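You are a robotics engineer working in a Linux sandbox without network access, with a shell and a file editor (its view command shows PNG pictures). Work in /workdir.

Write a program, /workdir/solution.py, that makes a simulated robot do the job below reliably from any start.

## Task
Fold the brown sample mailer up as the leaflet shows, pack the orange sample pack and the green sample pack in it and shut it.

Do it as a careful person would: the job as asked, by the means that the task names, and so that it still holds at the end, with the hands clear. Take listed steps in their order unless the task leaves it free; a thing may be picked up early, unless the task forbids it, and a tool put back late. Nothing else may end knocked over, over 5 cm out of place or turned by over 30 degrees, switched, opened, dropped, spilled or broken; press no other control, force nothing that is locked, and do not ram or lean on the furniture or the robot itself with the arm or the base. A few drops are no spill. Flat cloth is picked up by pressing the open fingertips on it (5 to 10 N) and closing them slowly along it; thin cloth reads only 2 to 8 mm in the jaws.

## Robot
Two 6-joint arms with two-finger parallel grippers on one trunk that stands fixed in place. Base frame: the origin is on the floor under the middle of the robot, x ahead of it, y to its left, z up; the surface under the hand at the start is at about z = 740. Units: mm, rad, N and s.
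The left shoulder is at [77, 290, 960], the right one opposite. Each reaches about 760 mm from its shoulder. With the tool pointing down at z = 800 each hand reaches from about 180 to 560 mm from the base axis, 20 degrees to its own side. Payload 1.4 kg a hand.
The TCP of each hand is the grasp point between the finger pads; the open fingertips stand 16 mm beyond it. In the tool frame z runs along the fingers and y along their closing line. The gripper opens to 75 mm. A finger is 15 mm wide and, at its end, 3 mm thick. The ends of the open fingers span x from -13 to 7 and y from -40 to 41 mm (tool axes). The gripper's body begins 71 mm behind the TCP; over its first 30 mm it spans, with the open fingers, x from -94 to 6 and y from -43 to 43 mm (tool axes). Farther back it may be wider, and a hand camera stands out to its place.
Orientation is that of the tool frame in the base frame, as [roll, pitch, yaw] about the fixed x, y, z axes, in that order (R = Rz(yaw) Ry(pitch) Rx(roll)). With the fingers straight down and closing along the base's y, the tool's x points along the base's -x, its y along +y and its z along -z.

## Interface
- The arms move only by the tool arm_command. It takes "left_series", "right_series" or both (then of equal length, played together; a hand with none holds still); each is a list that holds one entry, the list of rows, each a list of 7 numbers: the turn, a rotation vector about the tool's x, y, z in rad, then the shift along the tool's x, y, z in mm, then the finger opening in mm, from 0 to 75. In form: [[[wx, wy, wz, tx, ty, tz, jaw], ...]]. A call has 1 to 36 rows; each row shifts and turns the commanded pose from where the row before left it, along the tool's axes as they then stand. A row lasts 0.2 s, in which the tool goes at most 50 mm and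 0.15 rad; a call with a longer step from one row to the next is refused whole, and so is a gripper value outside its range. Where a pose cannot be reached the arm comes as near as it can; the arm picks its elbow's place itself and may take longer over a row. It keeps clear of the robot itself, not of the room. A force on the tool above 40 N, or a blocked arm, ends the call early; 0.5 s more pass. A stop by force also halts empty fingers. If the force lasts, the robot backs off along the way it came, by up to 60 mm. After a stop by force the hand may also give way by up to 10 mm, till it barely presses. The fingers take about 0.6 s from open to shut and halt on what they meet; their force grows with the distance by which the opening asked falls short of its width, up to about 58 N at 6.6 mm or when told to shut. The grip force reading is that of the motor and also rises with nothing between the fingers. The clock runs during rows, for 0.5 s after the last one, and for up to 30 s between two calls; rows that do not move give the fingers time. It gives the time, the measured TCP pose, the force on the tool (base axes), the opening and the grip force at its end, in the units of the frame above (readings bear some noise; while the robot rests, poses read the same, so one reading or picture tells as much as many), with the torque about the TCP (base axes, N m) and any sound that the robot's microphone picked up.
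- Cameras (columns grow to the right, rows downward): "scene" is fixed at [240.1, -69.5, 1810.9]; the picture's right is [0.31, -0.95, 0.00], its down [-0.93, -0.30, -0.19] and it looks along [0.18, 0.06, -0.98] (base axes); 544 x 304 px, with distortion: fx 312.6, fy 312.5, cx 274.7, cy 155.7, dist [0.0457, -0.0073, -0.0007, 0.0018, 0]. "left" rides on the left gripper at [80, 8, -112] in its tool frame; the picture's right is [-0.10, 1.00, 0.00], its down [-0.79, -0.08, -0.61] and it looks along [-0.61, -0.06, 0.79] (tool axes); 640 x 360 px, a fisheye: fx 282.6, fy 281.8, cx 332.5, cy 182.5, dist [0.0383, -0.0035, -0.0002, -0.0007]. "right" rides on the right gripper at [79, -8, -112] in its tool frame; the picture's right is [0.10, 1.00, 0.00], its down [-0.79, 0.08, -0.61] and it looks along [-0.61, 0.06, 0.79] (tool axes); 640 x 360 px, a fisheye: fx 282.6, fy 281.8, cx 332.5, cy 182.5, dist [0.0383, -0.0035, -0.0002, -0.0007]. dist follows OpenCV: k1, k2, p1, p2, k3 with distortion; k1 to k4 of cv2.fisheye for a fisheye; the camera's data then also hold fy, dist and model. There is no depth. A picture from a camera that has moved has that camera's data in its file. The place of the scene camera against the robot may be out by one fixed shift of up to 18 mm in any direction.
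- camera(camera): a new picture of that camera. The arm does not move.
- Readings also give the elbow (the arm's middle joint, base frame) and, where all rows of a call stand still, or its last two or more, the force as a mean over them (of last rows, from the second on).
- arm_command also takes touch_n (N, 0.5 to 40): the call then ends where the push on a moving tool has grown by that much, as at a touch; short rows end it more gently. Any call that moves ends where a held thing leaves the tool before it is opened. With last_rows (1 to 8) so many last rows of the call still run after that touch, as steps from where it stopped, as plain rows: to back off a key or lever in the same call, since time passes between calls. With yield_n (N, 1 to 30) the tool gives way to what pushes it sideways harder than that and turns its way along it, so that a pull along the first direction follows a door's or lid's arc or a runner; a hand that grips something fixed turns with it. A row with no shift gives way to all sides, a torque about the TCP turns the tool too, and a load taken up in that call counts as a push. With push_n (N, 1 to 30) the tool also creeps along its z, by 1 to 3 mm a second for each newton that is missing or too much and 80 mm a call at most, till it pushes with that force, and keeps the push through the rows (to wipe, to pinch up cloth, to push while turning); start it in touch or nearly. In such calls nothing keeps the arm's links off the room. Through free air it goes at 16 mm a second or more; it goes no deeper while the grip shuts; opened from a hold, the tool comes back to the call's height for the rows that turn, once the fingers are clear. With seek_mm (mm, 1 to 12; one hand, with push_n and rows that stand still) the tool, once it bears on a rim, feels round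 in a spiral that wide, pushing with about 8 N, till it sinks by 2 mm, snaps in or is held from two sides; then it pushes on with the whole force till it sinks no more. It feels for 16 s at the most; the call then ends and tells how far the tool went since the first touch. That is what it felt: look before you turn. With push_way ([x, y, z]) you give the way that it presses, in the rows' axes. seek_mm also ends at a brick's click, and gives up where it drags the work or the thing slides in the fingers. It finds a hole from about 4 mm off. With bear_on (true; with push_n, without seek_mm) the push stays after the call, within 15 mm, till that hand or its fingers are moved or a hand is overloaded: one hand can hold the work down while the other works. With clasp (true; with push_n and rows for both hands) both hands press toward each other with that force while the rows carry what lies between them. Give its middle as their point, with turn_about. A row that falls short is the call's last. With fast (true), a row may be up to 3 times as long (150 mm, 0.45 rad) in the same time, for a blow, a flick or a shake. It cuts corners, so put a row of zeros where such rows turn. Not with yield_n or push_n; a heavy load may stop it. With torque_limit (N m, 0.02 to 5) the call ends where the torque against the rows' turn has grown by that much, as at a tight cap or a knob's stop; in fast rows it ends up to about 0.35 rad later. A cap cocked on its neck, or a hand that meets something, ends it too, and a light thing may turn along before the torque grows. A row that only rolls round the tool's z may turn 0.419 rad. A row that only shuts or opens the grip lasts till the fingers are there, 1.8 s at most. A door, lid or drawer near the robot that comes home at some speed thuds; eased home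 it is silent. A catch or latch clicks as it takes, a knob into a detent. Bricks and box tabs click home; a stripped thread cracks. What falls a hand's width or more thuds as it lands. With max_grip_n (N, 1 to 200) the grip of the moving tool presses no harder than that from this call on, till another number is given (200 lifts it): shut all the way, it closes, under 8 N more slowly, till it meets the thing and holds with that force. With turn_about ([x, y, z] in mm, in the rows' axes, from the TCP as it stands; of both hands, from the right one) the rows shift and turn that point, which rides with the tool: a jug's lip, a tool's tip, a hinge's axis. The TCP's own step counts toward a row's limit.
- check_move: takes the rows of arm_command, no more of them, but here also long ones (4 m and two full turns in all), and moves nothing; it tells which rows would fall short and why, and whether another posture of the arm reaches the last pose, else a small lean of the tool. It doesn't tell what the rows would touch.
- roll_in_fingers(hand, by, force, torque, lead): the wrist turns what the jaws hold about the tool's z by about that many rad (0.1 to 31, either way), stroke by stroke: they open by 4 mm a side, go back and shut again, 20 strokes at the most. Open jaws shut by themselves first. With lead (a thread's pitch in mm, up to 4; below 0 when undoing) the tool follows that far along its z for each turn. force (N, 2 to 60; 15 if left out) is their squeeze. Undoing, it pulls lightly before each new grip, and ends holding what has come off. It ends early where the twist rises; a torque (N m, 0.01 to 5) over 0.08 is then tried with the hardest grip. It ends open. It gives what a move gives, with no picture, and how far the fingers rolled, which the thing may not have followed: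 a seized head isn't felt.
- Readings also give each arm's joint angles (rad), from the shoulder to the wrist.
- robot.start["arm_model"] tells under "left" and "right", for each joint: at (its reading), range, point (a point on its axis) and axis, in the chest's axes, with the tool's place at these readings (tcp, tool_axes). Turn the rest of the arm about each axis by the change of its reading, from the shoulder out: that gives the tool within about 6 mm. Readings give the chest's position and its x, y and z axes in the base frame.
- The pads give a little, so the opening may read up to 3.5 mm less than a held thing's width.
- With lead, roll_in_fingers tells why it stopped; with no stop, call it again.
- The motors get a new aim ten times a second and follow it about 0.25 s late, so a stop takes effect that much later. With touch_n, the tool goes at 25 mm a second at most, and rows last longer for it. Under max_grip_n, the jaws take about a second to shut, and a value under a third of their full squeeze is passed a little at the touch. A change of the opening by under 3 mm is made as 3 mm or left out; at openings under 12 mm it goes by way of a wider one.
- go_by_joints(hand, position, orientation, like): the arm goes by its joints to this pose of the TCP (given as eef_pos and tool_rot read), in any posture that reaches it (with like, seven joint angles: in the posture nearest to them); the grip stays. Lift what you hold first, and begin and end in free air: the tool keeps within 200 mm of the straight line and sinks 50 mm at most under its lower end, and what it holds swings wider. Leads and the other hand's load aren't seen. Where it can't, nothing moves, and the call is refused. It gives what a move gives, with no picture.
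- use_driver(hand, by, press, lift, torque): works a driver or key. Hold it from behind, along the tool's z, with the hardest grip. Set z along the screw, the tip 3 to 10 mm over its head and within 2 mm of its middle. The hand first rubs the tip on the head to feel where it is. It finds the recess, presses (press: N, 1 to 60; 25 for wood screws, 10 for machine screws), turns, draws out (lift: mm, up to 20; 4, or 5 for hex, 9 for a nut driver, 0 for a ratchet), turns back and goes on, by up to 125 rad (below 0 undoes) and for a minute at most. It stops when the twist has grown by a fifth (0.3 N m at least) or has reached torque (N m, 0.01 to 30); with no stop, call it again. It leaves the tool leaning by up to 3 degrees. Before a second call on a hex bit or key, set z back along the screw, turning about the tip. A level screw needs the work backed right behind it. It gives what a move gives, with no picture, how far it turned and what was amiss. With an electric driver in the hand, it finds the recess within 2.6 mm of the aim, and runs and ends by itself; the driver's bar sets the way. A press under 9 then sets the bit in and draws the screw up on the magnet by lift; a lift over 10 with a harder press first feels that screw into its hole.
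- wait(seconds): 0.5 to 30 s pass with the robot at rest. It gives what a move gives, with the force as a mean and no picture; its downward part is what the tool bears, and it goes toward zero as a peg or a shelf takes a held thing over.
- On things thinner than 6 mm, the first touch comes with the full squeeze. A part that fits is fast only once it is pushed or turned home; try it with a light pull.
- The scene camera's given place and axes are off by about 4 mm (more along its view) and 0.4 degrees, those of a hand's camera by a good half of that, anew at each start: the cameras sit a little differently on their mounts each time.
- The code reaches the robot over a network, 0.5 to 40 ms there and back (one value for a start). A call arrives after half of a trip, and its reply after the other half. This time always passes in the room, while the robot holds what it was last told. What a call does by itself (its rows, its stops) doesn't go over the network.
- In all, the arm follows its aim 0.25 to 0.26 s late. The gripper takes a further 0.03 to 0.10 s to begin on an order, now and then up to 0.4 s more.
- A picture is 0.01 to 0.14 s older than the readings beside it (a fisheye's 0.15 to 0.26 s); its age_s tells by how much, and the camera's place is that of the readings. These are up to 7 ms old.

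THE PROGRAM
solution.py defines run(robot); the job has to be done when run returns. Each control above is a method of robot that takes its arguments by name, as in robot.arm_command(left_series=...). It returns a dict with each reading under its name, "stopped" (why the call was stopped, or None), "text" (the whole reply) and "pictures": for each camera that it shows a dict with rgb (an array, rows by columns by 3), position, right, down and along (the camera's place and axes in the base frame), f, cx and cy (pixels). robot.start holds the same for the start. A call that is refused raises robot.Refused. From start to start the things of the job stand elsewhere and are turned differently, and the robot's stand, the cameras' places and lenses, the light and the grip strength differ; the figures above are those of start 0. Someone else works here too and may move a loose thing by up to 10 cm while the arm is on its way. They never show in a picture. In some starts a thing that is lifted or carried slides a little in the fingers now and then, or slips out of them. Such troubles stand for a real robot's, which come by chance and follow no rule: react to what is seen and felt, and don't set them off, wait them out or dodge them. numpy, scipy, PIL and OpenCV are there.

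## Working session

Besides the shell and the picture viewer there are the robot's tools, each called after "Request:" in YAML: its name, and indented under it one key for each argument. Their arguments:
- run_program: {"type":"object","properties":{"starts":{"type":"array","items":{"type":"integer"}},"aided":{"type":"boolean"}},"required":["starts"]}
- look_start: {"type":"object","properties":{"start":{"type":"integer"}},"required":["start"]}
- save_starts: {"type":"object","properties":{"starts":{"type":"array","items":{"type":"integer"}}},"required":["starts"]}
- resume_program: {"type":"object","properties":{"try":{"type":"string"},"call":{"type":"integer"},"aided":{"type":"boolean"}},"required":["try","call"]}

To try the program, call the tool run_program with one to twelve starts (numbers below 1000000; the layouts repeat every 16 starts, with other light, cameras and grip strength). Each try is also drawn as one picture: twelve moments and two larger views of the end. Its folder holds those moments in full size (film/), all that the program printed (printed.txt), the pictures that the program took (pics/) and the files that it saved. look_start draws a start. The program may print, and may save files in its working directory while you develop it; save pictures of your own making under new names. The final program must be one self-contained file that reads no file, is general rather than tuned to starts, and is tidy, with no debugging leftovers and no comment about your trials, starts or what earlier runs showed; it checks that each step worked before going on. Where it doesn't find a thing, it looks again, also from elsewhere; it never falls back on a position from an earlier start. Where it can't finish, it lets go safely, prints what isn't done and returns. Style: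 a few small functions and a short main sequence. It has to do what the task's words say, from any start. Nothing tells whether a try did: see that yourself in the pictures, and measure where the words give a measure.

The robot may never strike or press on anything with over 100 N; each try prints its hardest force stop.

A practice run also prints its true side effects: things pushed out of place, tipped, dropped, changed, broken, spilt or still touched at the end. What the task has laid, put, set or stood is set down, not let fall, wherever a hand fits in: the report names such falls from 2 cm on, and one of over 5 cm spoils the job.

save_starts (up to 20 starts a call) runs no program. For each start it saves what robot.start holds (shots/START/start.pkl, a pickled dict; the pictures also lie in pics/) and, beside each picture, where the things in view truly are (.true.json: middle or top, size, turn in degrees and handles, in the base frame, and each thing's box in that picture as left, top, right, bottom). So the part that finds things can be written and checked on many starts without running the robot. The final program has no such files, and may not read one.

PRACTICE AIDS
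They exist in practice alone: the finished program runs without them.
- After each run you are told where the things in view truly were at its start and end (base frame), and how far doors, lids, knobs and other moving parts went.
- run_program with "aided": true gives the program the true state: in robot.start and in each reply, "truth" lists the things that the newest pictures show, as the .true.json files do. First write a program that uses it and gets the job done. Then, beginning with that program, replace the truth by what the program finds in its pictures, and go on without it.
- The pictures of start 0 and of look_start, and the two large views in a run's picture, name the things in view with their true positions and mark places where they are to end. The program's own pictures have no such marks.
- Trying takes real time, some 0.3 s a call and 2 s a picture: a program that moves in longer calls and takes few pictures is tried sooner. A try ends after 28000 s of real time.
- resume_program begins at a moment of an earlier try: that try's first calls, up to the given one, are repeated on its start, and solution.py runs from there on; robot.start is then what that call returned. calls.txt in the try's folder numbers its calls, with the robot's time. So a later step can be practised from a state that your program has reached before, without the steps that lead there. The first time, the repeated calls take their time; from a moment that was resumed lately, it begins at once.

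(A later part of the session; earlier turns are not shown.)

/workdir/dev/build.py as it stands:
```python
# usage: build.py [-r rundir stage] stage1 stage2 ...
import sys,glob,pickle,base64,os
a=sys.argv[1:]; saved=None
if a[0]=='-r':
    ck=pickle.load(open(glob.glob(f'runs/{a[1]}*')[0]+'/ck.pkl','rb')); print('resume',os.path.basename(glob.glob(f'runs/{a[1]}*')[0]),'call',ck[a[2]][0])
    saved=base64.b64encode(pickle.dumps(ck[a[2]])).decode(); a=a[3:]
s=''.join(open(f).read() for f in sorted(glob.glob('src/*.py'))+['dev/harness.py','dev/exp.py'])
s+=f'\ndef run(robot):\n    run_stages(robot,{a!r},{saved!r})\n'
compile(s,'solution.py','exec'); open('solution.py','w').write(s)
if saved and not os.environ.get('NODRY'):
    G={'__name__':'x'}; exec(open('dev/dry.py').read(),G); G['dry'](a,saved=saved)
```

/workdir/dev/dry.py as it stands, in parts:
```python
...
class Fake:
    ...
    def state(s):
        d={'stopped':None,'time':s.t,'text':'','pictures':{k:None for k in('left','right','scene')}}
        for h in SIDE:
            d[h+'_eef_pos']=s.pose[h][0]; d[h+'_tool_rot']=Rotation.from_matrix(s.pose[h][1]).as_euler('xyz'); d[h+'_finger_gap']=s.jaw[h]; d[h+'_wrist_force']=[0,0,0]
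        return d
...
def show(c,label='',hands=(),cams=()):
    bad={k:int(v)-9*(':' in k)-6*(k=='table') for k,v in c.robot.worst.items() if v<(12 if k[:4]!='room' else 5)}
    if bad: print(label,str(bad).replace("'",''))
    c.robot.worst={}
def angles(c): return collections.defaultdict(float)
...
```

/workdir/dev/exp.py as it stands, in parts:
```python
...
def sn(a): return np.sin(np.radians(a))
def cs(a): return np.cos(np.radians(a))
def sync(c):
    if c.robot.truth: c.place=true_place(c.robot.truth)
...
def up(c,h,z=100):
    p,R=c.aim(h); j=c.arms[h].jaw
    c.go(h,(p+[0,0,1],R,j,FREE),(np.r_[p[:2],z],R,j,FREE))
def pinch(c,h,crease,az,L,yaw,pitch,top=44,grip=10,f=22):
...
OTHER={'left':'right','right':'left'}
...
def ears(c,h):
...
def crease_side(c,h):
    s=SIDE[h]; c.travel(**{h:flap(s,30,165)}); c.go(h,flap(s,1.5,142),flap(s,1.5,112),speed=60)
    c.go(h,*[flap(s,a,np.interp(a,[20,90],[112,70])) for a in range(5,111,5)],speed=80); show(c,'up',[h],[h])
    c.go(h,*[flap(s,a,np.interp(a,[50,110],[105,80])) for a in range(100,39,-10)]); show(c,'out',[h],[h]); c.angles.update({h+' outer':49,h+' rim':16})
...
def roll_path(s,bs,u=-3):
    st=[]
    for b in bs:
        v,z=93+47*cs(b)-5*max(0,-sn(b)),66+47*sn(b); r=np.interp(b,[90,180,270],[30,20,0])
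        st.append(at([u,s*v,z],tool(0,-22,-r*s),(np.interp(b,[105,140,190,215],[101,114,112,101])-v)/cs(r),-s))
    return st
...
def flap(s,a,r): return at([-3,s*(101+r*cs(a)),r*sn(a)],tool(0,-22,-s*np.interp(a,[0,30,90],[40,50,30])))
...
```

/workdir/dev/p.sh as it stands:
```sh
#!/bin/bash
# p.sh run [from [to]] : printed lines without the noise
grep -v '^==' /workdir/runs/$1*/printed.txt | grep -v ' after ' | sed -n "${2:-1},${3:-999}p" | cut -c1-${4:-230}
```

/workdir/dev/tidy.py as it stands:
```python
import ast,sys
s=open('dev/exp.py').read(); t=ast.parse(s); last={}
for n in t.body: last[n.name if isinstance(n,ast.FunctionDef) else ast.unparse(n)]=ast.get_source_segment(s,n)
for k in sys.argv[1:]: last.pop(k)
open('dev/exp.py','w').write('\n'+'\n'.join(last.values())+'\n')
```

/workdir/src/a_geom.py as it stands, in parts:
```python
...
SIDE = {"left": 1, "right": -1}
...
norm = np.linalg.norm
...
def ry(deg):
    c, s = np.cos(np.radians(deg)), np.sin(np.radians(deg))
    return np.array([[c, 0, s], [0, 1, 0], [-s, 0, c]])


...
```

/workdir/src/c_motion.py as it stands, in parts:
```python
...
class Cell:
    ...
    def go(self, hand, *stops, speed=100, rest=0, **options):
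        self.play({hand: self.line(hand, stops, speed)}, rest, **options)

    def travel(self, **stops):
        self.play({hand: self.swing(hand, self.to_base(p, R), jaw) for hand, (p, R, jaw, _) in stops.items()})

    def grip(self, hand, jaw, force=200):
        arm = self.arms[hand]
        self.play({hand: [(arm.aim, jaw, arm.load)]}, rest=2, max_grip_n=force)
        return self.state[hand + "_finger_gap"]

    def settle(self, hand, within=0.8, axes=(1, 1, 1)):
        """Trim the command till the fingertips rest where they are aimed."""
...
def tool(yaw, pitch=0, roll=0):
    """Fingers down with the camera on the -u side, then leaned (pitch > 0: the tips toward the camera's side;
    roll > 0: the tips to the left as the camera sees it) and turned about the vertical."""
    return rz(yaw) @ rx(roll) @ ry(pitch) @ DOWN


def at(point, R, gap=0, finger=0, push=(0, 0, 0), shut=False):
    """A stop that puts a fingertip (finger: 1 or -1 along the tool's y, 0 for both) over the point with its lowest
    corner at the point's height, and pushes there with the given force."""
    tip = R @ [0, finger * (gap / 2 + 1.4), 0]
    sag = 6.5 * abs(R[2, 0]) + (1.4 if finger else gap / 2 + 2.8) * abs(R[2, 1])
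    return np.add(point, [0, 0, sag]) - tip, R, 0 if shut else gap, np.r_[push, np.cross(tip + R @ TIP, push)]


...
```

View /workdir/runs/046_start15/film.png

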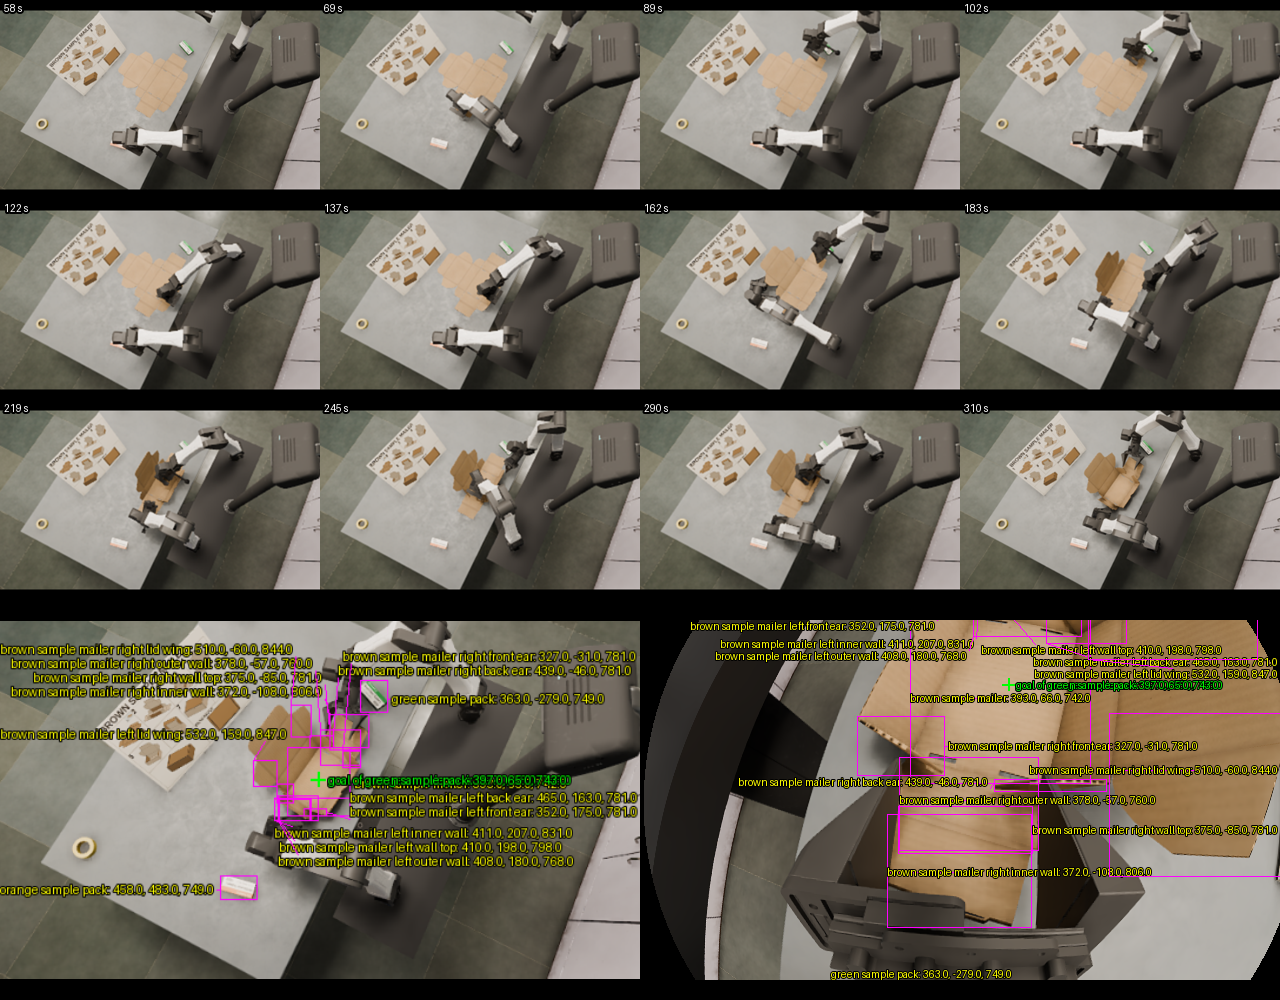

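```bash
cd /workdir && for r in 043 044 045; do echo "--$r"; dev/p.sh $r 1 40 170; done
```

```text
--043
183 90: L[-3.8 63.1 54.4] e[-8.1 0.6 -2.6] f[-1 1 14] g23/0 |box [0. 0.1 0. ] z0 t0| Ro=80 Rt=2 Ri=20 F=82 B=84 LFe=99 RFe=87 LBe=89 RBe=88 Lw=14
185 half: R[ -0.7 -65.7 73.5] e[ 2.3 9.1 12.5] f[-6 -4 24] g56/0 |box [0. 0.1 0. ] z0 t0| Ro=91 Rt=75 Ri=24 F=82 B=84 LFe=99 RFe=95 LBe=90 RBe=97 lid=3 Lw=14
Traceback (most recent call last):
  File "solution.py", line 554, in run_stages
    eval(name if '(' in name else name+'(c)')
    ~~~~^^^^^^^^^^^^^^^^^^^^^^^^^^^^^^^^^^^^^
  File "<string>", line 1, in <module>
  File "solution.py", line 758, in finish
    c.go(h,*roll_path(s,(a,a+15)),speed=50); show(c,a+15,[h],[h])
    ~~~~^^^^^^^^^^^^^^^^^^^^^^^^^^^^^^^^^^^
  File "solution.py", line 411, in go
    self.play({hand: self.line(hand, stops, speed)}, rest, **options)
    ~~~~~~~~~^^^^^^^^^^^^^^^^^^^^^^^^^^^^^^^^^^^^^^^^^^^^^^^^^^^^^^^^
  File "solution.py", line 408, in play
    raise Failed("a move was stopped: %s" % (self.state["stopped"] or "out of reach"))

--044
183 90: L[-3.8 63.1 54.4] e[-8.1 0.6 -2.6] f[-1 1 15] g23/0 |box [0. 0.1 0. ] z0 t0| Ro=80 Rt=2 Ri=20 F=82 B=84 LFe=99 RFe=87 LBe=89 RBe=88 Lw=14
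185 half: R[ -0.4 -74.5 60.3] e[2.6 6.1 4.1] f[-4 -2 2] g70/0 |box [0. 0.1 0. ] z0 t0| Ro=90 Rt=14 Ri=73 F=82 B=84 LFe=99 RFe=90 LBe=90 RBe=90 Lw=14
188 195: R[ 0.3 -74.3 51.3] e[3.3 5.1 4.7] f[-2 -1 3] g67/1 |box [0. 0. 0.] z0 t0| Ro=90 Rt=13 Ri=87 F=82 B=84 LFe=99 RFe=89 LBe=90 RBe=89 Lw=14
190 210: R[ 0.5 -74. 42. ] e[3.5 3.9 3.5] f[-3 -2 2] g55/0 |box [0. 0. 0.] z1 t0| Ro=90 Rt=11 Ri=104 F=82 B=84 LFe=99 RFe=89 LBe=90 RBe=89 Lw=14
192 225: R[ 0.8 -77.6 35.1] e[3.8 2.4 3.9] f[-2 -3 2] g46/0 |box [-0.2 0.8 -0.2] z0 t0| Ro=90 Rt=10 Ri=118 F=82 B=84 LFe=100 RFe=89 LBe=91 RBe=89 Lw=14
194 240: R[ 1.2 -81.8 29.6] e[4.2 2.7 4. ] f[-1 -1 3] g36/0 |box [-0.5 1.2 -0.2] z0 t0| Ro=89 Rt=10 Ri=131 F=82 B=84 LFe=101 RFe=89 LBe=92 RBe=89 Lw=14
196 255: R[ 1.2 -86.6 27.2] e[4.2 3.3 4.9] f[-1 0 7] g25/2 |box [-0.5 1.2 -0.2] z0 t0| Ro=90 Rt=24 Ri=130 F=82 B=84 LFe=101 RFe=89 LBe=92 RBe=90 Lw=14
  [call 197 stopped: stopped in row 1 (right hand): the held thing left the tool; the commanded pose is now the measured one]
Traceback (most recent call last):
  File "solution.py", line 554, in run_stages
    eval(name if '(' in name else name+'(c)')
    ~~~~^^^^^^^^^^^^^^^^^^^^^^^^^^^^^^^^^^^^^
  File "<string>", line 1, in <module>
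  File "solution.py", line 851, in finish
    c.go(h,*roll_path(s,(a,)),speed=50); show(c,a,[h],[h])
    ~~~~^^^^^^^^^^^^^^^^^^^^^^^^^^^^^^^
  File "solution.py", line 411, in go
    self.play({hand: self.line(hand, stops, speed)}, rest, **options)
    ~~~~~~~~~^^^^^^^^^^^^^^^^^^^^^^^^^^^^^^^^^^^^^^^^^^^^^^^^^^^^^^^^
  File "solution.py", line 408, in play
    raise Failed("a move was stopped: %s" % (self.state["stopped"] or "out of reach"))
<run_path>.Failed: a move was stopped: stopped in row 1 (right hand): the held thing left the tool; the commanded pose is now the measured one

--045
  [call 187 stopped: stopped in row 6 (right hand): the held thing left the tool; the commanded pose is now the measured one]
188 270: R[ 3. -92.1 25.7] e[0. 0. 0.] f[ 1 -1 2] g13/2 |box [ 0.2 2. -0. ] z0 t0| Ro=90 Rt=51 Ri=121 F=82 B=84 LFe=102 RFe=89 LBe=92 RBe=90 Lw=14
190 squeezed: R[ 3.4 -93. 25.8] e[ 0.3 -0.9 0.1] f[ 0 1 -1] g9/13 |box [ 0.5 2.2 -0.2] z0 t0| Ro=90 Rt=57 Ri=121 F=82 B=84 LFe=101 RFe=90 LBe=92 RBe=90 Lw=14
192 squeezed: R[ 3.4 -93.2 25.8] e[ 0.3 -1.1 0.1] f[0 1 0] g8/37 |box [ 0.5 2.2 -0.2] z1 t0| Ro=90 Rt=58 Ri=121 F=82 B=84 LFe=101 RFe=89 LBe=92 RBe=89 Lw=14
194 down: R[ 1.5 -94.6 21.2] e[4.5 0.4 8.8] f[-6 -2 29] g8/37 |box [0.2 2.2 0. ] z1 t0| Ro=90 Rt=59 Ri=120 F=82 B=84 LFe=101 RFe=89 LBe=92 RBe=89 Lw=14
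every row is in reach
197 open: R[ -1.1 -91.9 12. ] e[ 1.9 3.1 -0.4] f[0 1 1] g25/1 |box [0. 0.8 0. ] z0 t0| Ro=89 Rt=50 Ri=116 F=82 B=84 LFe=97 RFe=89 LBe=90 RBe=89 lid=3 Lw=14
```

```bash
cd /workdir && cat >> dev/exp.py <<'EOF'

def inner_pinches(c):
    for h,s in SIDE.items(): pinch(c,h,(-10,168*s),90*s,59.8,0,-8,34,11,24)
def side_prep(c,h):
    s=SIDE[h]; ears(c,h); crease_side(c,h); c.go(h,flap(s,40,170),flap(s,60,180),speed=150)
def rails(c,h):
    s=SIDE[h]; R=tool(80*s,50); o=OTHER[h]; sync(c); c.angles[h+' outer']=10
    c.travel(**{h:at([-60,190*s,180],tool(0),75)}); c.travel(**{h:at([-30,130*s,170],R,75)}); c.go(h,at([0,110*s,120],R,75))
    for k in (1,-1):
        N=lambda u,z,f=0: at([4+k*u,85*s,z],ry(9*k)@R,75,-s*k,(0,0,-f))
        c.go(h,N(52,85),N(52,72)); c.go(h,N(52,65,5),N(26,60,5),N(34,80),speed=40); show(c,'nudge',[h],[o]); sync(c)
    c.go(h,at([5,82*s,85],R,75),at([5,82*s,74],R,75)); c.settle(h,1.0)
    c.go(h,at([5,82*s,64],R,75),at([5,82*s,64],R,75,0,(0,0,-8)),speed=30); show(c,'land',[h],[o])
    up(c,o,140); c.travel(**{o:flap(-s,55,180)}); c.go(o,flap(-s,30,170),flap(-s,25,112),*[flap(-s,a,112) for a in (40,50,60,70,80)]); show(c,'on',[h],[h,o])
    for j,v,z in ((55,76,61),(36,68,56),(18,62,51)):
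        c.go(h,at([5,v*s,z],R,j,0,(0,0,-12)),speed=10)
    show(c,j,[h],[o])
def stroke(s,v,z,r=30): return at([-3,s*v,z],tool(0,-22,-r*s),0,-s)
def roll(c,h,z=78):
    s=SIDE[h]; sync(c); c.go(h,flap(s,88,112),stroke(s,104,z)); c.settle(h,1.0,(0,0,1))
    for v in (90,80,70,60,50):
        c.go(h,stroke(s,v,z),speed=40); show(c,v,[h],[h])
def finish(c,h):
    s=SIDE[h]
    for a in range(165,256,30):
        c.go(h,*roll_path(s,(a,a+15)),speed=50); show(c,a+15,[h],[h])
        if norm(c.state[h+'_wrist_force'])>25: return
    c.grip(h,0,15); show(c,'squeezed',[h],[h]); c.grip(h,45); show(c,'open',[h],[h])
EOF
python3 dev/tidy.py creases; python3 dev/build.py -r 046 front1 "side_prep(c,'left')" "side_prep(c,'right')" "rails(c,'right')" "roll(c,'left')" "finish(c,'left')"
```

```text
resume 046_start15 call 120
out {lfin:left front ear: -4, lfin:left back ear: -3, lfin:left wing: 2}
out {rfin:right front ear: -4, rfin:right back ear: -3}
nudge {rfin:right back ear: -4, rfin:right wing: -1}
nudge {rfin:right front ear: -2}
land {rfin:right front ear: 0, rfin:right back ear: -3}
on {lfin:left inner: -3}
18 {rfin:right front ear: 0, rfin:right back ear: -4}
180 {lfin:left inner: 2}
240 {lfin:left front ear: 2}
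270 {lfin:left front ear: 1}
open {lfin:left outer: -4}
time 124
```

Request:
resume_program:
  try: "046_start15"
  call: 120
  aided: true

```text
start 15: the program ran to its end; ended at 337 s after 87 calls; force stops 0; side effects: sample mailer left side is still touched; sample mailer left inner is still touched; sample mailer right front ear is still touched; sample mailer right dust is still touched; sample mailer right back ear is still touched; picture: runs/047_start15/film.png
truly, at the start (base frame, mm): brown sample mailer middle [391.0, 93.0, 741.0], turned -108.0 degrees; orange sample pack middle [458.0, 483.0, 749.0], turned 11.0 degrees; brown sample mailer inside top [394.0, 92.0, 743.0], turned -108.0 degrees; green sample pack middle [363.0, -279.0, 749.0], turned 155.0 degrees; brown sample mailer right inner wall middle [331.0, -96.0, 741.0], turned to 0.0 degrees (shut 90.0, open 0.0); brown sample mailer right wall top middle [341.0, -64.0, 741.0], turned to 0.0 degrees (shut 90.0, open 0.0); brown sample mailer right outer wall middle [352.0, -31.0, 741.0], turned to 0.0 degrees (shut 90.0, open 0.0); brown sample mailer left front ear middle [340.0, 238.0, 741.0], turned to -0.0 degrees (shut 90.0, open 0.0); brown sample mailer right front ear middle [266.0, 4.0, 741.0], turned to -0.0 degrees (shut 90.0, open 0.0); brown sample mailer right back ear middle [441.0, -51.0, 741.0], turned to 0.0 degrees (shut 90.0, open 0.0); brown sample mailer left outer wall middle [430.0, 217.0, 741.0], turned to 0.0 degrees (shut 90.0, open 0.0); brown sample mailer front wall middle [302.0, 121.0, 741.0], turned to 0.0 degrees (shut 90.0, open 0.0); brown sample mailer left wall top middle [440.0, 251.0, 741.0], turned to 0.0 degrees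 (shut 90.0, open 0.0); brown sample mailer left inner wall middle [451.0, 283.0, 741.0], turned to 0.0 degrees (shut 90.0, open 0.0); brown sample mailer right lid wing middle [534.0, -68.0, 741.0], turned to 0.0 degrees (shut 90.0, open 0.0); brown sample mailer left back ear middle [515.0, 183.0, 741.0], turned to 0.0 degrees (shut 90.0, open 0.0)
truly, at the end (base frame, mm): brown sample mailer middle [410.0, -2.0, 741.0], turned -90.0 degrees; orange sample pack middle [458.0, 483.0, 749.0], turned 11.0 degrees; brown sample mailer inside top [414.0, -2.0, 743.0], turned -90.0 degrees; green sample pack middle [363.0, -279.0, 749.0], turned 155.0 degrees; brown sample mailer left wall top middle [410.0, 96.0, 808.0], turned to 7.9 degrees (shut 90.0, open 0.0); brown sample mailer left inner wall middle [410.0, 67.0, 799.0], turned to 105.8 degrees (shut 90.0, open 0.0); brown sample mailer left outer wall middle [410.0, 97.0, 773.0], turned to 90.0 degrees (shut 90.0, open 0.0); brown sample mailer left front ear middle [361.0, 94.0, 780.0], turned to 89.6 degrees (shut 90.0, open 0.0); brown sample mailer right back ear middle [449.0, -79.0, 771.0], turned to 129.8 degrees (shut 90.0, open 0.0); brown sample mailer back wall middle [470.0, -2.0, 773.0], turned to 91.3 degrees (shut 90.0, open 0.0); brown sample mailer left lid wing middle [472.0, 108.0, 865.0], turned to 0.3 degrees (shut 90.0, open 0.0); brown sample mailer right front ear middle [358.0, -108.0, 779.0], turned to 64.7 degrees (shut 90.0, open 0.0); brown sample mailer front wall middle [335.0, -1.0, 770.0], turned to 65.7 degrees (shut 90.0, open 0.0); brown sample mailer lid middle [471.0, -2.0, 864.0], turned to -2.5 degrees (shut 90.0, open 0.0); brown sample mailer right outer wall middle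 [409.0, -131.0, 750.0], turned to 14.8 degrees (shut 90.0, open 0.0); brown sample mailer right lid wing middle [470.0, -112.0, 865.0], turned to 0.0 degrees (shut 90.0, open 0.0)
truly, parts that move: brown sample mailer right inner wall turns from 90 (shut) to 0 (open) degrees: 0 at the start, -0.3 to 55.9 on the way, 22.9 at the end; brown sample mailer right wall top turns from 90 (shut) to 0 (open) degrees: 0 at the start, -1.1 to 13.1 on the way, -0.1 at the end; brown sample mailer right outer wall turns from 90 (shut) to 0 (open) degrees: 0 at the start, -0.1 to 103.5 on the way, 14.8 at the end; brown sample mailer left front ear turns from 90 (shut) to 0 (open) degrees: -0 at the start, -9.2 to 143.4 on the way, 89.6 at the end; brown sample mailer right front ear turns from 90 (shut) to 0 (open) degrees: -0 at the start, -9.2 to 139.7 on the way, 64.7 at the end; brown sample mailer right back ear turns from 90 (shut) to 0 (open) degrees: 0 at the start, -4.3 to 138.7 on the way, 129.8 at the end; brown sample mailer left outer wall turns from 90 (shut) to 0 (open) degrees: 0 at the start, -0.1 to 104.1 on the way, 90 at the end; brown sample mailer front wall turns from 90 (shut) to 0 (open) degrees: 0 at the start, 0 to 140.2 on the way, 65.7 at the end
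Lo=38 Lt=1 Ro=16 Rt=5 Ri=34 F=62 B=68 LFe=68 RFe=70 LBe=68 RBe=69
169 nudge: R[ 8.8 -79.8 90.1] e[ 1. -1.6 -0.9] f[ 2 0 -2] g75/0 |box [3. 9.2 1.7] z0 t0| Lo=38 Lt=1 Ro=14 Ri=25 F=67 B=67 LFe=68 RFe=64 LBe=68 RBe=69
174 land: R[ 2.9 -81.8 67. ] e[-2.1 0.2 -2. ] f[-1 -2 9] g75/0 |box [0. 0. 0.] z0 t0| Lo=38 Lt=1 Ro=11 Ri=23 F=67 B=67 LFe=68 RFe=64 LBe=68 RBe=71
179 on: R[ 2.8 -81.6 67. ] e[-2.2 0.4 -2. ] f[-2 -1 8] g75/0 |box [-0.5 0. -0.1] z1 t0| Lo=73 Lt=2 Li=19 Ro=11 Ri=23 LFe=81 RFe=64 LBe=82 RBe=71 Lw=14
183 18: R[ 2.7 -67.1 50.7] e[-2.3 -5.1 -5.3] f[-4 -7 16] g18/0 |box [2. 1.9 2.9] z0 t0| Lo=72 Lt=2 Li=20 B=92 LFe=80 RFe=65 LBe=89 RBe=82 Lw=-2
184 after rails(c,'right'): |box [2. 1.9 2.9] z0 t0| Lo=72 Lt=2 Li=20 B=92 LFe=80 RFe=65 LBe=89 RBe=83 Lw=-2
== roll(c,'left') call 184 t 321.8
189 90: L[-2.3 98.5 77.6] e[ 0.7 7.2 -2.6] f[-3 5 4] g0/40 |box [0.3 0.2 0.4] z0 t0| Lo=89 Lt=2 Li=19 Ro=13 B=91 LFe=89 RFe=65 LBe=89 RBe=86 Lw=-4
191 80: L[-1. 92.7 76.8] e[ 2. 11.5 -3.3] f[-4 8 5] g0/39 |box [ 1. -2.5 0.6] z0 t0| Lo=90 Lt=8 Li=23 Ro=13 B=91 LFe=91 RFe=65 LBe=90 RBe=90 Lw=-3
193 70: L[-1.4 81.6 76.2] e[ 1.6 10.4 -3.9] f[-5 9 6] g0/40 |box [ 2.2 -12.2 1.4] z0 t0| Lo=90 Lt=10 Li=26 Ro=13 F=64 B=91 LFe=91 RFe=65 LBe=90 RBe=103 Lw=-3
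195 60: L[-2.8 71.5 76.5] e[ 0.2 10.3 -3.7] f[-4 8 4] g0/40 |box [ 2. -22. 1.8] z0 t0| Lo=90 Lt=10 Li=27 Ro=13 B=91 LFe=91 RFe=65 LBe=90 RBe=116 Lw=-3
197 50: L[-2.3 63.4 75.6] e[ 0.7 12.2 -4.5] f[-5 10 8] g0/39 |box [ 3. -27.9 1.7] z0 t0| Lo=90 Lt=14 Li=32 Ro=13 F=64 B=91 LFe=92 RFe=65 LBe=90 RBe=122 Lw=-2
198 after roll(c,'left'): |box [ 3. -27.9 1.7] z0 t0| Lo=90 Lt=14 Li=32 Ro=13 F=64 B=91 LFe=92 RFe=65 LBe=90 RBe=122 Lw=-2
== finish(c,'left') call 198 t 330.8
200 180: L[-0.3 73.7 62.8] e[ 2.7 -6.8 6.6] f[-2 3 7] g70/1 |box [ 3.7 -39.9 1.8] z0 t0| Lo=90 Lt=16 Li=53 Ro=14 F=64 B=91 LFe=92 RFe=66 LBe=89 RBe=130 lid=1 Lw=-1
202 210: L[10.1 61.3 53.6] e[ 13.1 -16.6 15.1] f[-3 5 16] g55/1 |box [ 8.2 -41.7 -1.5] z0 t0| Lo=90 Lt=18 Li=89 Ro=14 F=65 B=91 LFe=92 RFe=65 LBe=90 RBe=130
204 240: L[16.7 47.5 49.4] e[ 19.7 -37. 23.8] f[-5 1 23] g36/3 |box [ 10. -41.4 -2.4] z0 t0| Lo=90 Lt=14 Li=96 Ro=14 F=65 B=91 LFe=91 RFe=64 LBe=90 RBe=129 lid=-2
206 270: L[13.9 50.2 44.2] e[ 16.9 -45.7 22.8] f[-9 4 32] g30/56 |box [ 10. -41.4 -2.4] z0 t0| Lo=90 Lt=8 Li=105 Ro=14 F=65 B=91 LFe=89 RFe=64 LBe=89 RBe=129 lid=-2
207 after finish(c,'left'): |box [ 10. -41.4 -2.4] z0 t0| Lo=90 Lt=7 Li=105 Ro=14 F=65 B=91 LFe=89 RFe=64 LBe=89 RBe=129 lid=-2
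```

```bash
cd /workdir && dev/p.sh 047 1 11 200; ls runs/047*/pics | tr '\n' ' '
```

```text
124 hold: R[-13.2 -45.1 2.5] e[ -5.2 -10.1 -7.7] f[-2 1 26] g69/0 |box [0.5 0. 0. ] z0 t0| Li=13 Rt=1 F=70 B=67 LBe=-1 Lw=15
131 out: |box [ 0.2 0. -0.2] z0 t0| Li=13 Rt=1 F=64 B=58 LFe=72 LBe=68 Lw=14
136 up: L[-0.4 79.5 69.4] e[2.6 2.4 0.1] f[-3 5 6] g0/43 |box [ 2.2 -2.8 -1.4] z0 t0| Lo=104 Lt=7 Li=19 Rt=1 F=62 B=58 LFe=128 LBe=120 Lw=14
138 out: L[ -0.8 183.2 66.7] e[ 2.2 1.8 -4.5] f[-3 -1 1] g0/43 |box [ 2.2 -2.8 -1.4] z0 t0| Lo=48 Lt=1 Li=17 Rt=1 Ri=13 F=61 B=57 LFe=72 LBe=68
144 hold: L[-17. 40.9 2.3] e[-9. 5.9 -7.9] f[-1 -3 27] g69/0 |box [ 2.2 -2.8 -1.4] z0 t0| Lo=48 Lt=1 Li=17 Rt=1 Ri=13 F=61 B=57 LFe=72 LBe=68
151 out: |box [0. 0.2 0. ] z0 t0| Lo=38 Lt=1 Rt=1 Ri=13 F=66 B=58 LFe=69 RFe=69 LBe=68 RBe=69
156 up: R[ 0.6 -79.4 70.6] e[ 3.6 -2.4 1.4] f[-4 -6 6] g0/43 |box [2. 2.2 0.7] z0 t0| Lo=38 Lt=1 Ro=103 Rt=7 Ri=17 F=63 B=57 LFe=68 RFe=126 LBe=68 RBe=117
158 out: R[ -6.7 -184.3 70.7] e[-3.7 -2.9 -0.5] f[1 0 1] g0/43 |box [2. 2.2 0.7] z0 t0| Lo=38 Lt=1 Li=17 Ro=48 Rt=1 Ri=15 F=62 B=56 LFe=68 RFe=70 LBe=68 RBe=69
166 nudge: R[ 3.1 -91.9 92.2] e[ 2.9 -0.1 0.9] f[ 1 -1 -2] g75/0 |box [ 0. 0.2 -0. ] z0 t0| Lo=38 Lt=1 Ro=16 Rt=5 Ri=34 F=62 B=68 LFe=68 RFe=70 LBe=68 RBe=69
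169 nudge: R[ 8.8 -79.8 90.1] e[ 1. -1.6 -0.9] f[ 2 0 -2] g75/0 |box [3. 9.2 1.7] z0 t0| Lo=38 Lt=1 Ro=14 Ri=25 F=67 B=67 LFe=68 RFe=64 LBe=68 RBe=69
174 land: R[ 2.9 -81.8 67. ] e[-2.1 0.2 -2. ] f[-1 -2 9] g75/0 |box [0. 0. 0.] z0 t0| Lo=38 Lt=1 Ro=11 Ri=23 F=67 B=67 LFe=68 RFe=64 LBe=68 RBe=71
164_left.json 164_left.png 170_left.json 170_left.png 172_left.json 172_left.png 187_right.json 187_right.png 193_right.json 193_right.png 195_right.json 195_right.png 204_left.json 204_left.png 207_left.json 207_left.png 212_left.json 212_left.png 217_right.json 217_right.png 218_left.json 218_left.png 222_left.json 222_left.png 228_left.json 228_left.png 230_left.json 230_left.png 232_left.json 232_left.png 234_left.json 234_left.png 237_left.json 237_left.png 240_left.json 240_left.png 242_left.json 242_left.png 244_left.json 244_left.png 246_left.json 246_left.png 
```

View /workdir/runs/047_start15/film.png

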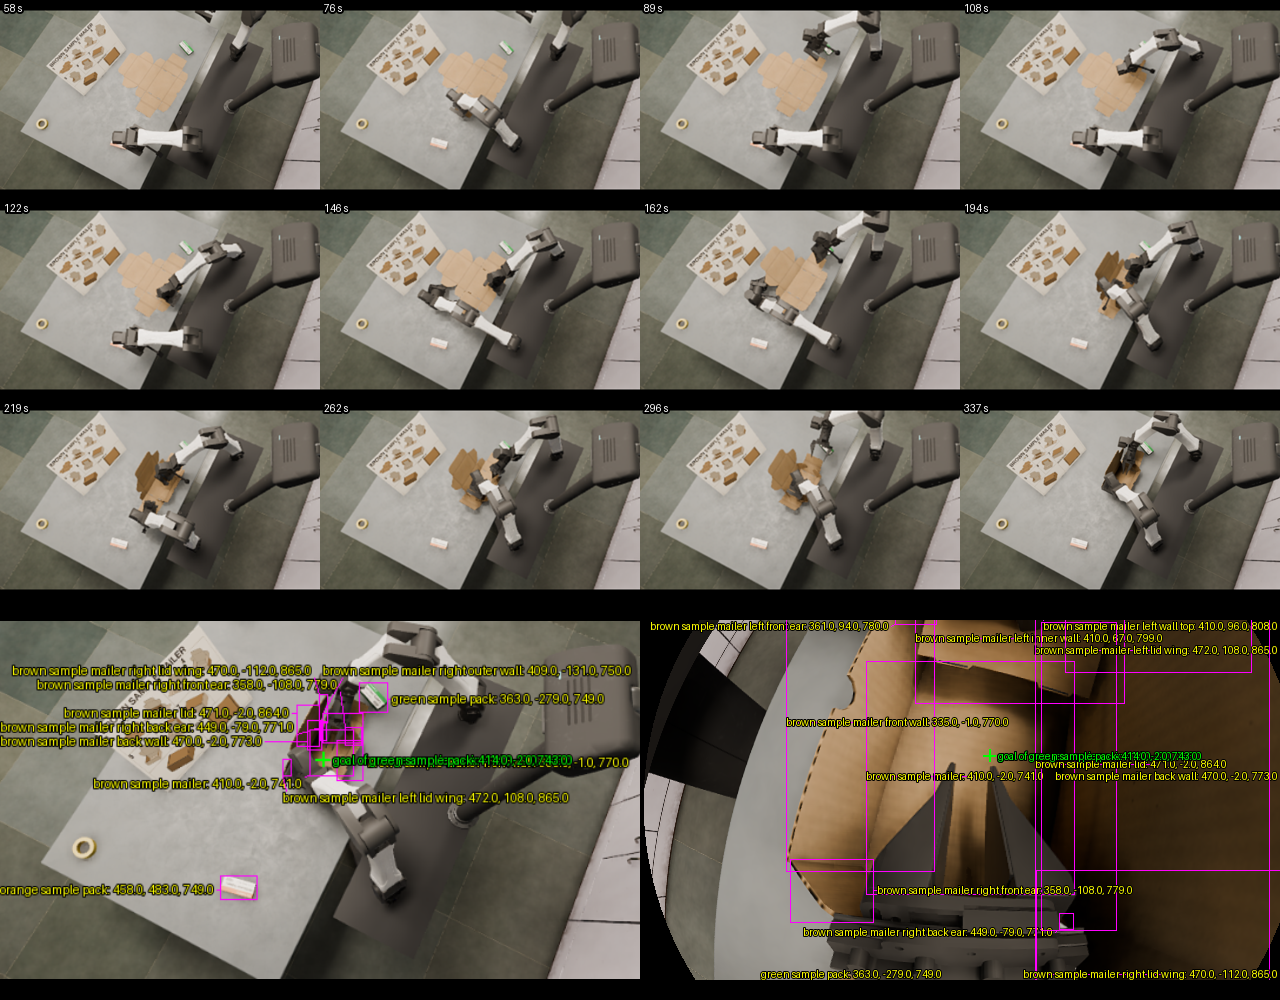

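```bash
cd /workdir && cat >> dev/exp.py <<'EOF'

def finish(c,h):
    s=SIDE[h]
    c.go(h,*roll_path(s,range(180,271,15)),speed=50); show(c,270,[h],[h])
    R=tool(0,-52); P=lambda z,f=0: at([25,94*s,z],R,11,0,(0,0,-f))
    c.go(h,P(26),speed=50); show(c,'pitched',[h],[h])
    for z,f in ((20,0),(15,0),(12,5),(10,12),(8,18)):
        c.go(h,P(z,f),speed=20); show(c,z,[h],[h])
        if norm(c.state[h+'_wrist_force'])>27: break
    c.go(h,P(22)); c.grip(h,40); show(c,'open',[h],[h,OTHER[h]])
EOF
python3 dev/tidy.py; python3 dev/build.py -r 044 "half(c,'right')" "finish(c,'right')"
```

```text
resume 044_start15 call 186
270 {rfin:right front ear: 1}
20 {rfin:right front ear: 0}
15 {rfin:right front ear: -5}
12 {rfin:right front ear: -7}
10 {rfin:right front ear: -7}
8 {rfin:right front ear: -7, rfin:right back ear: 2}
open {rfin:right front ear: -6, rfin:right back ear: -2}
time 10
```

Request:
resume_program:
  try: "044_start15"
  call: 186
  aided: true

```text
start 15: the program ran to its end; ended at 321 s after 17 calls; force stops 0; side effects: sample mailer right side is still touched; sample mailer right inner is still touched; picture: runs/048_start15/film.png
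truly, at the start (base frame, mm): brown sample mailer middle [391.0, 93.0, 741.0], turned -108.0 degrees; orange sample pack middle [458.0, 483.0, 749.0], turned 11.0 degrees; brown sample mailer inside top [394.0, 92.0, 743.0], turned -108.0 degrees; green sample pack middle [363.0, -279.0, 749.0], turned 155.0 degrees; brown sample mailer right inner wall middle [331.0, -96.0, 741.0], turned to 0.0 degrees (shut 90.0, open 0.0); brown sample mailer right wall top middle [341.0, -64.0, 741.0], turned to 0.0 degrees (shut 90.0, open 0.0); brown sample mailer right outer wall middle [352.0, -31.0, 741.0], turned to 0.0 degrees (shut 90.0, open 0.0); brown sample mailer left front ear middle [340.0, 238.0, 741.0], turned to -0.0 degrees (shut 90.0, open 0.0); brown sample mailer right front ear middle [266.0, 4.0, 741.0], turned to -0.0 degrees (shut 90.0, open 0.0); brown sample mailer right back ear middle [441.0, -51.0, 741.0], turned to 0.0 degrees (shut 90.0, open 0.0); brown sample mailer left outer wall middle [430.0, 217.0, 741.0], turned to 0.0 degrees (shut 90.0, open 0.0); brown sample mailer front wall middle [302.0, 121.0, 741.0], turned to 0.0 degrees (shut 90.0, open 0.0); brown sample mailer left wall top middle [440.0, 251.0, 741.0], turned to 0.0 degrees (shut 90.0, open 0.0); brown sample mailer left inner wall middle [451.0, 283.0, 741.0], turned to 0.0 degrees (shut 90.0, open 0.0); brown sample mailer right lid wing middle [534.0, -68.0, 741.0], turned to 0.0 degrees (shut 90.0, open 0.0); brown sample mailer left back ear middle [515.0, 183.0, 741.0], turned to 0.0 degrees (shut 90.0, open 0.0)
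truly, at the end (base frame, mm): brown sample mailer middle [409.0, 11.0, 741.0], turned -92.0 degrees; orange sample pack middle [458.0, 483.0, 749.0], turned 11.0 degrees; brown sample mailer inside top [413.0, 11.0, 743.0], turned -92.0 degrees; green sample pack middle [363.0, -279.0, 749.0], turned 155.0 degrees; brown sample mailer right inner wall middle [406.0, -67.0, 784.0], turned to 104.8 degrees (shut 90.0, open 0.0); brown sample mailer right outer wall middle [405.0, -88.0, 773.0], turned to 88.5 degrees (shut 90.0, open 0.0); brown sample mailer right front ear middle [366.0, -82.0, 776.0], turned to 89.2 degrees (shut 90.0, open 0.0); brown sample mailer right wall top middle [405.0, -86.0, 807.0], turned to 42.7 degrees (shut 90.0, open 0.0); brown sample mailer right back ear middle [444.0, -85.0, 776.0], turned to 89.2 degrees (shut 90.0, open 0.0); brown sample mailer left front ear middle [372.0, 117.0, 775.0], turned to 71.1 degrees (shut 90.0, open 0.0); brown sample mailer left back ear middle [453.0, 115.0, 775.0], turned to 68.8 degrees (shut 90.0, open 0.0); brown sample mailer left outer wall middle [413.0, 141.0, 742.0], turned to 0.5 degrees (shut 90.0, open 0.0); brown sample mailer front wall middle [342.0, 14.0, 772.0], turned to 81.2 degrees (shut 90.0, open 0.0); brown sample mailer left lid wing middle [483.0, 119.0, 865.0], turned to 14.7 degrees (shut 90.0, open 0.0); brown sample mailer back wall middle [475.0, 9.0, 773.0], turned to 81.2 degrees (shut 90.0, open 0.0); brown sample mailer left wall top middle [414.0, 176.0, 742.0], turned to -1.0 degrees (shut 90.0, open 0.0)
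truly, parts that move: brown sample mailer right inner wall turns from 90 (shut) to 0 (open) degrees: 0 at the start, 0 to 122.7 on the way, 104.8 at the end; brown sample mailer right wall top turns from 90 (shut) to 0 (open) degrees: 0 at the start, 0 to 56.5 on the way, 42.7 at the end; brown sample mailer right outer wall turns from 90 (shut) to 0 (open) degrees: 0 at the start, 0 to 90.4 on the way, 88.5 at the end; brown sample mailer left front ear turns from 90 (shut) to 0 (open) degrees: -0 at the start, -0 to 102.4 on the way, 71.1 at the end; brown sample mailer right front ear turns from 90 (shut) to 0 (open) degrees: -0 at the start, -0 to 90 on the way, 89.2 at the end; brown sample mailer right back ear turns from 90 (shut) to 0 (open) degrees: 0 at the start, 0 to 90 on the way, 89.2 at the end; brown sample mailer left outer wall turns from 90 (shut) to 0 (open) degrees: 0 at the start, 0 to 2.3 on the way, 0.5 at the end; brown sample mailer front wall turns from 90 (shut) to 0 (open) degrees: 0 at the start, 0 to 83 on the way, 81.2 at the end
== finish(c,'right') call 186 t 308.1
  [call 187 stopped: stopped in row 7 (right hand): the held thing left the tool; the commanded pose is now the measured one]
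188 270: R[ 3.5 -91.5 26.3] e[0. 0. 0.] f[ 1 -1 2] g13/2 |box [ 0.5 2.4 -0.2] z0 t0| Ro=90 Rt=51 Ri=121 F=82 B=84 LFe=102 RFe=89 LBe=93 RBe=90 Lw=14
  [call 189 stopped: stopped in row 6 (right hand): the held thing left the tool; the commanded pose is now the measured one]
190 pitched: R[ 20.7 -97. 28.2] e[0. 0. 0.] f[-1 0 1] g12/8 |box [10. -2.9 4.3] z2 t1| Ro=90 Rt=53 Ri=122 F=83 B=84 LFe=87 RFe=90 LBe=80 RBe=90 lid=3 Lw=14
  [call 191 stopped: stopped in row 2 (right hand): the held thing left the tool; the commanded pose is now the measured one]
192 20: R[ 24.8 -96.1 24.6] e[0. 0. 0.] f[-1 -2 0] g12/4 |box [14.3 -1.4 3.9] z1 t0| Ro=90 Rt=55 Ri=121 F=83 B=84 LFe=76 RFe=89 LBe=69 RBe=89 lid=3 Lw=14
194 15: R[ 26.4 -95.4 22.4] e[ 1.4 -1.4 2.2] f[-1 0 6] g12/5 |box [15.3 -0.6 4. ] z0 t0| Ro=90 Ri=120 F=83 B=84 LFe=76 RFe=89 LBe=69 RBe=90 lid=3 Lw=14
  [call 195 stopped: stopped in row 1 (right hand): the held thing left the tool; the commanded pose is now the measured one]
196 12: R[ 25.9 -95.2 19.8] e[0. 0. 0.] f[0 0 1] g11/3 |box [15.3 -0.9 3.8] z0 t0| Ro=90 Ri=120 F=83 B=84 LFe=75 RFe=89 LBe=69 RBe=90 lid=3 Lw=14
198 10: R[ 22.9 -95.9 13. ] e[-2.1 -1.9 -2.2] f[-6 -6 26] g12/5 |box [15.5 -1.1 3.8] z1 t0| Ro=90 Ri=120 F=83 B=84 LFe=71 RFe=90 LBe=69 RBe=89 lid=3 Lw=14
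202 open: R[ 22.7 -92.4 24.7] e[-2.3 1.6 -2.5] f[ 1 0 -2] g40/1 |box [ 14. -11.9 2.9] z0 t0| Ro=88 Rt=42 Ri=105 F=81 B=81 LFe=71 RFe=89 LBe=68 RBe=89 Lw=14
203 after finish(c,'right'): |box [ 14. -12.1 3.1] z0 t0| Ro=88 Rt=42 Ri=104 F=81 B=81 LFe=71 RFe=89 LBe=68 RBe=89 Lw=14
```

```bash
cd /workdir && ls runs/048*/pics | tr '\n' ' '; cat dev/crop.py; f=$(ls runs/048*/pics/*right.png | tail -2); g=$(ls runs/048*/pics/*left.png | tail -1); python3 dev/crop.py 2 1 0 0 640 360 $f $g
```

```text
233_right.json 233_right.png 235_right.json 235_right.png 237_right.json 237_right.png 239_right.json 239_right.png 241_right.json 241_right.png 243_right.json 243_right.png 246_right.json 246_right.png 247_left.json 247_left.png import sys,cv2,numpy as np
# usage: crop.py cols scale x0 y0 x1 y1 files...  (crop in the upright picture) -> v/a.png
cols,sc=int(sys.argv[1]),float(sys.argv[2]); x0,y0,x1,y1=map(int,sys.argv[3:7]); ims=[]
for f in sys.argv[7:]:
    im=cv2.imread(f)
    if 'left' in f or 'right' in f: im=im[::-1,::-1].copy()
    im=cv2.resize(im[y0:y1,x0:x1],None,fx=sc,fy=sc,interpolation=cv2.INTER_CUBIC if sc>=1 else cv2.INTER_AREA)
    cv2.putText(im,f.split('/')[-1][:-4],(3,14),0,0.5,(0,0,255),1); ims.append(im)
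while len(ims)%cols: ims.append(np.zeros_like(ims[0]))
cv2.imwrite('v/a.png',np.vstack([np.hstack(ims[i:i+cols]) for i in range(0,len(ims),cols)]))
```

View /workdir/v/a.png

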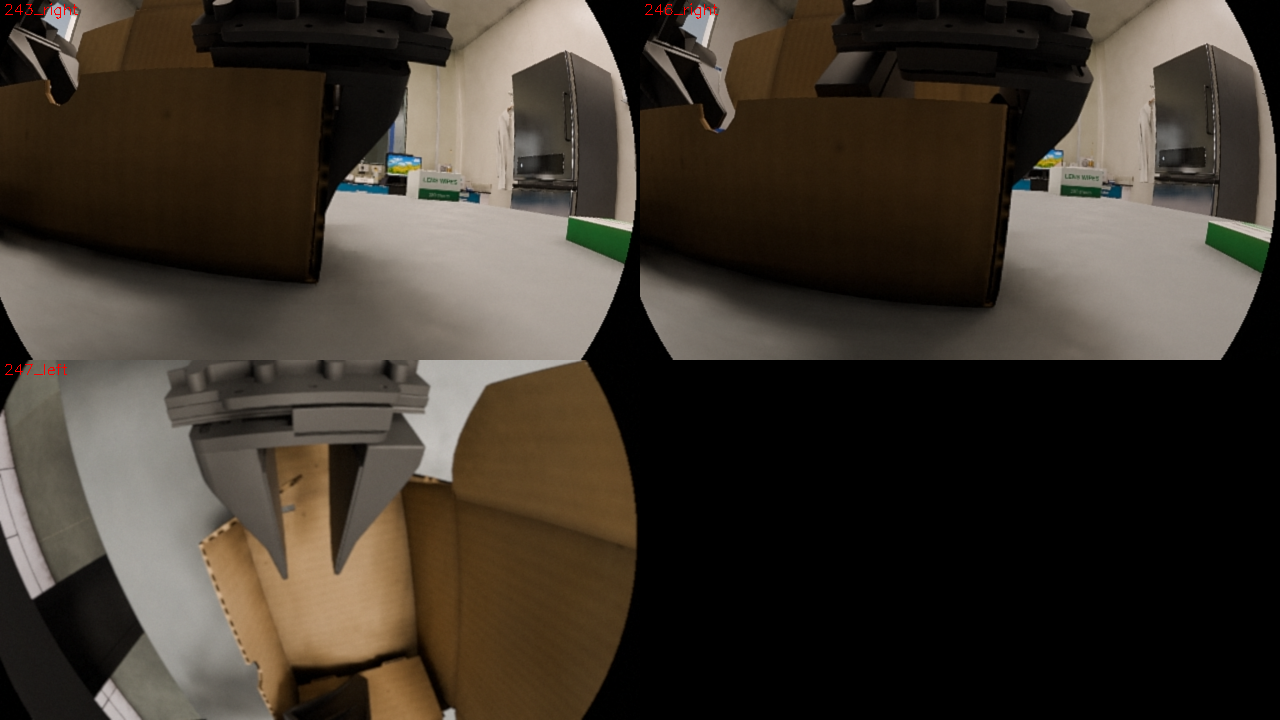

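```bash
cd /workdir && cat >> dev/exp.py <<'EOF'

def roll_path(s,bs,u=22,pitch=-47):
    st=[]
    for b in bs:
        v,z=93+47*cs(b)-5*max(0,-sn(b)),66+(47 if b<180 else 40)*sn(b); r=np.interp(b,[90,180,270],[30,20,0])
        st.append(at([u,s*v,z],tool(0,pitch,-r*s),(np.interp(b,[105,140,190,215],[101,114,112,102])-v)/cs(r),-s))
    return st
def finish(c,h):
    s=SIDE[h]
    c.go(h,*roll_path(s,range(180,271,15)),speed=50); show(c,270,[h],[OTHER[h]]); sync(c)
    R=tool(0,-47); P=lambda z,f=0: at([26,94.5*s,z],R,13,0,(0,0,-f))
    for z,f in ((15,0),(10,0),(8,5),(7,12),(6,18)):
        c.go(h,P(z,f),speed=20); show(c,z,[h],[OTHER[h]])
        if norm(c.state[h+'_wrist_force'])>27: break
    c.grip(h,0,20); show(c,'sq',[h],[OTHER[h],h])
    c.go(h,P(20)); c.grip(h,40); show(c,'open',[h],[h,OTHER[h]])
EOF
python3 dev/tidy.py; python3 dev/build.py -r 044 "half(c,'right')" "finish(c,'right')"
```

```text
resume 044_start15 call 186
270 {rfin:right back ear: -3}
15 {rfin:right front ear: 0, rfin:right back ear: 2}
10 {rfin:right front ear: -4, rfin:right back ear: 1}
8 {rfin:right front ear: -5, rfin:right back ear: 1}
7 {rfin:right front ear: -5, rfin:right back ear: 0}
6 {rfin:right front ear: -6, rfin:right back ear: 0}
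sq {rfin:right front ear: -8}
open {rfin:right front ear: -5, rfin:right back ear: -1}
time 10
```

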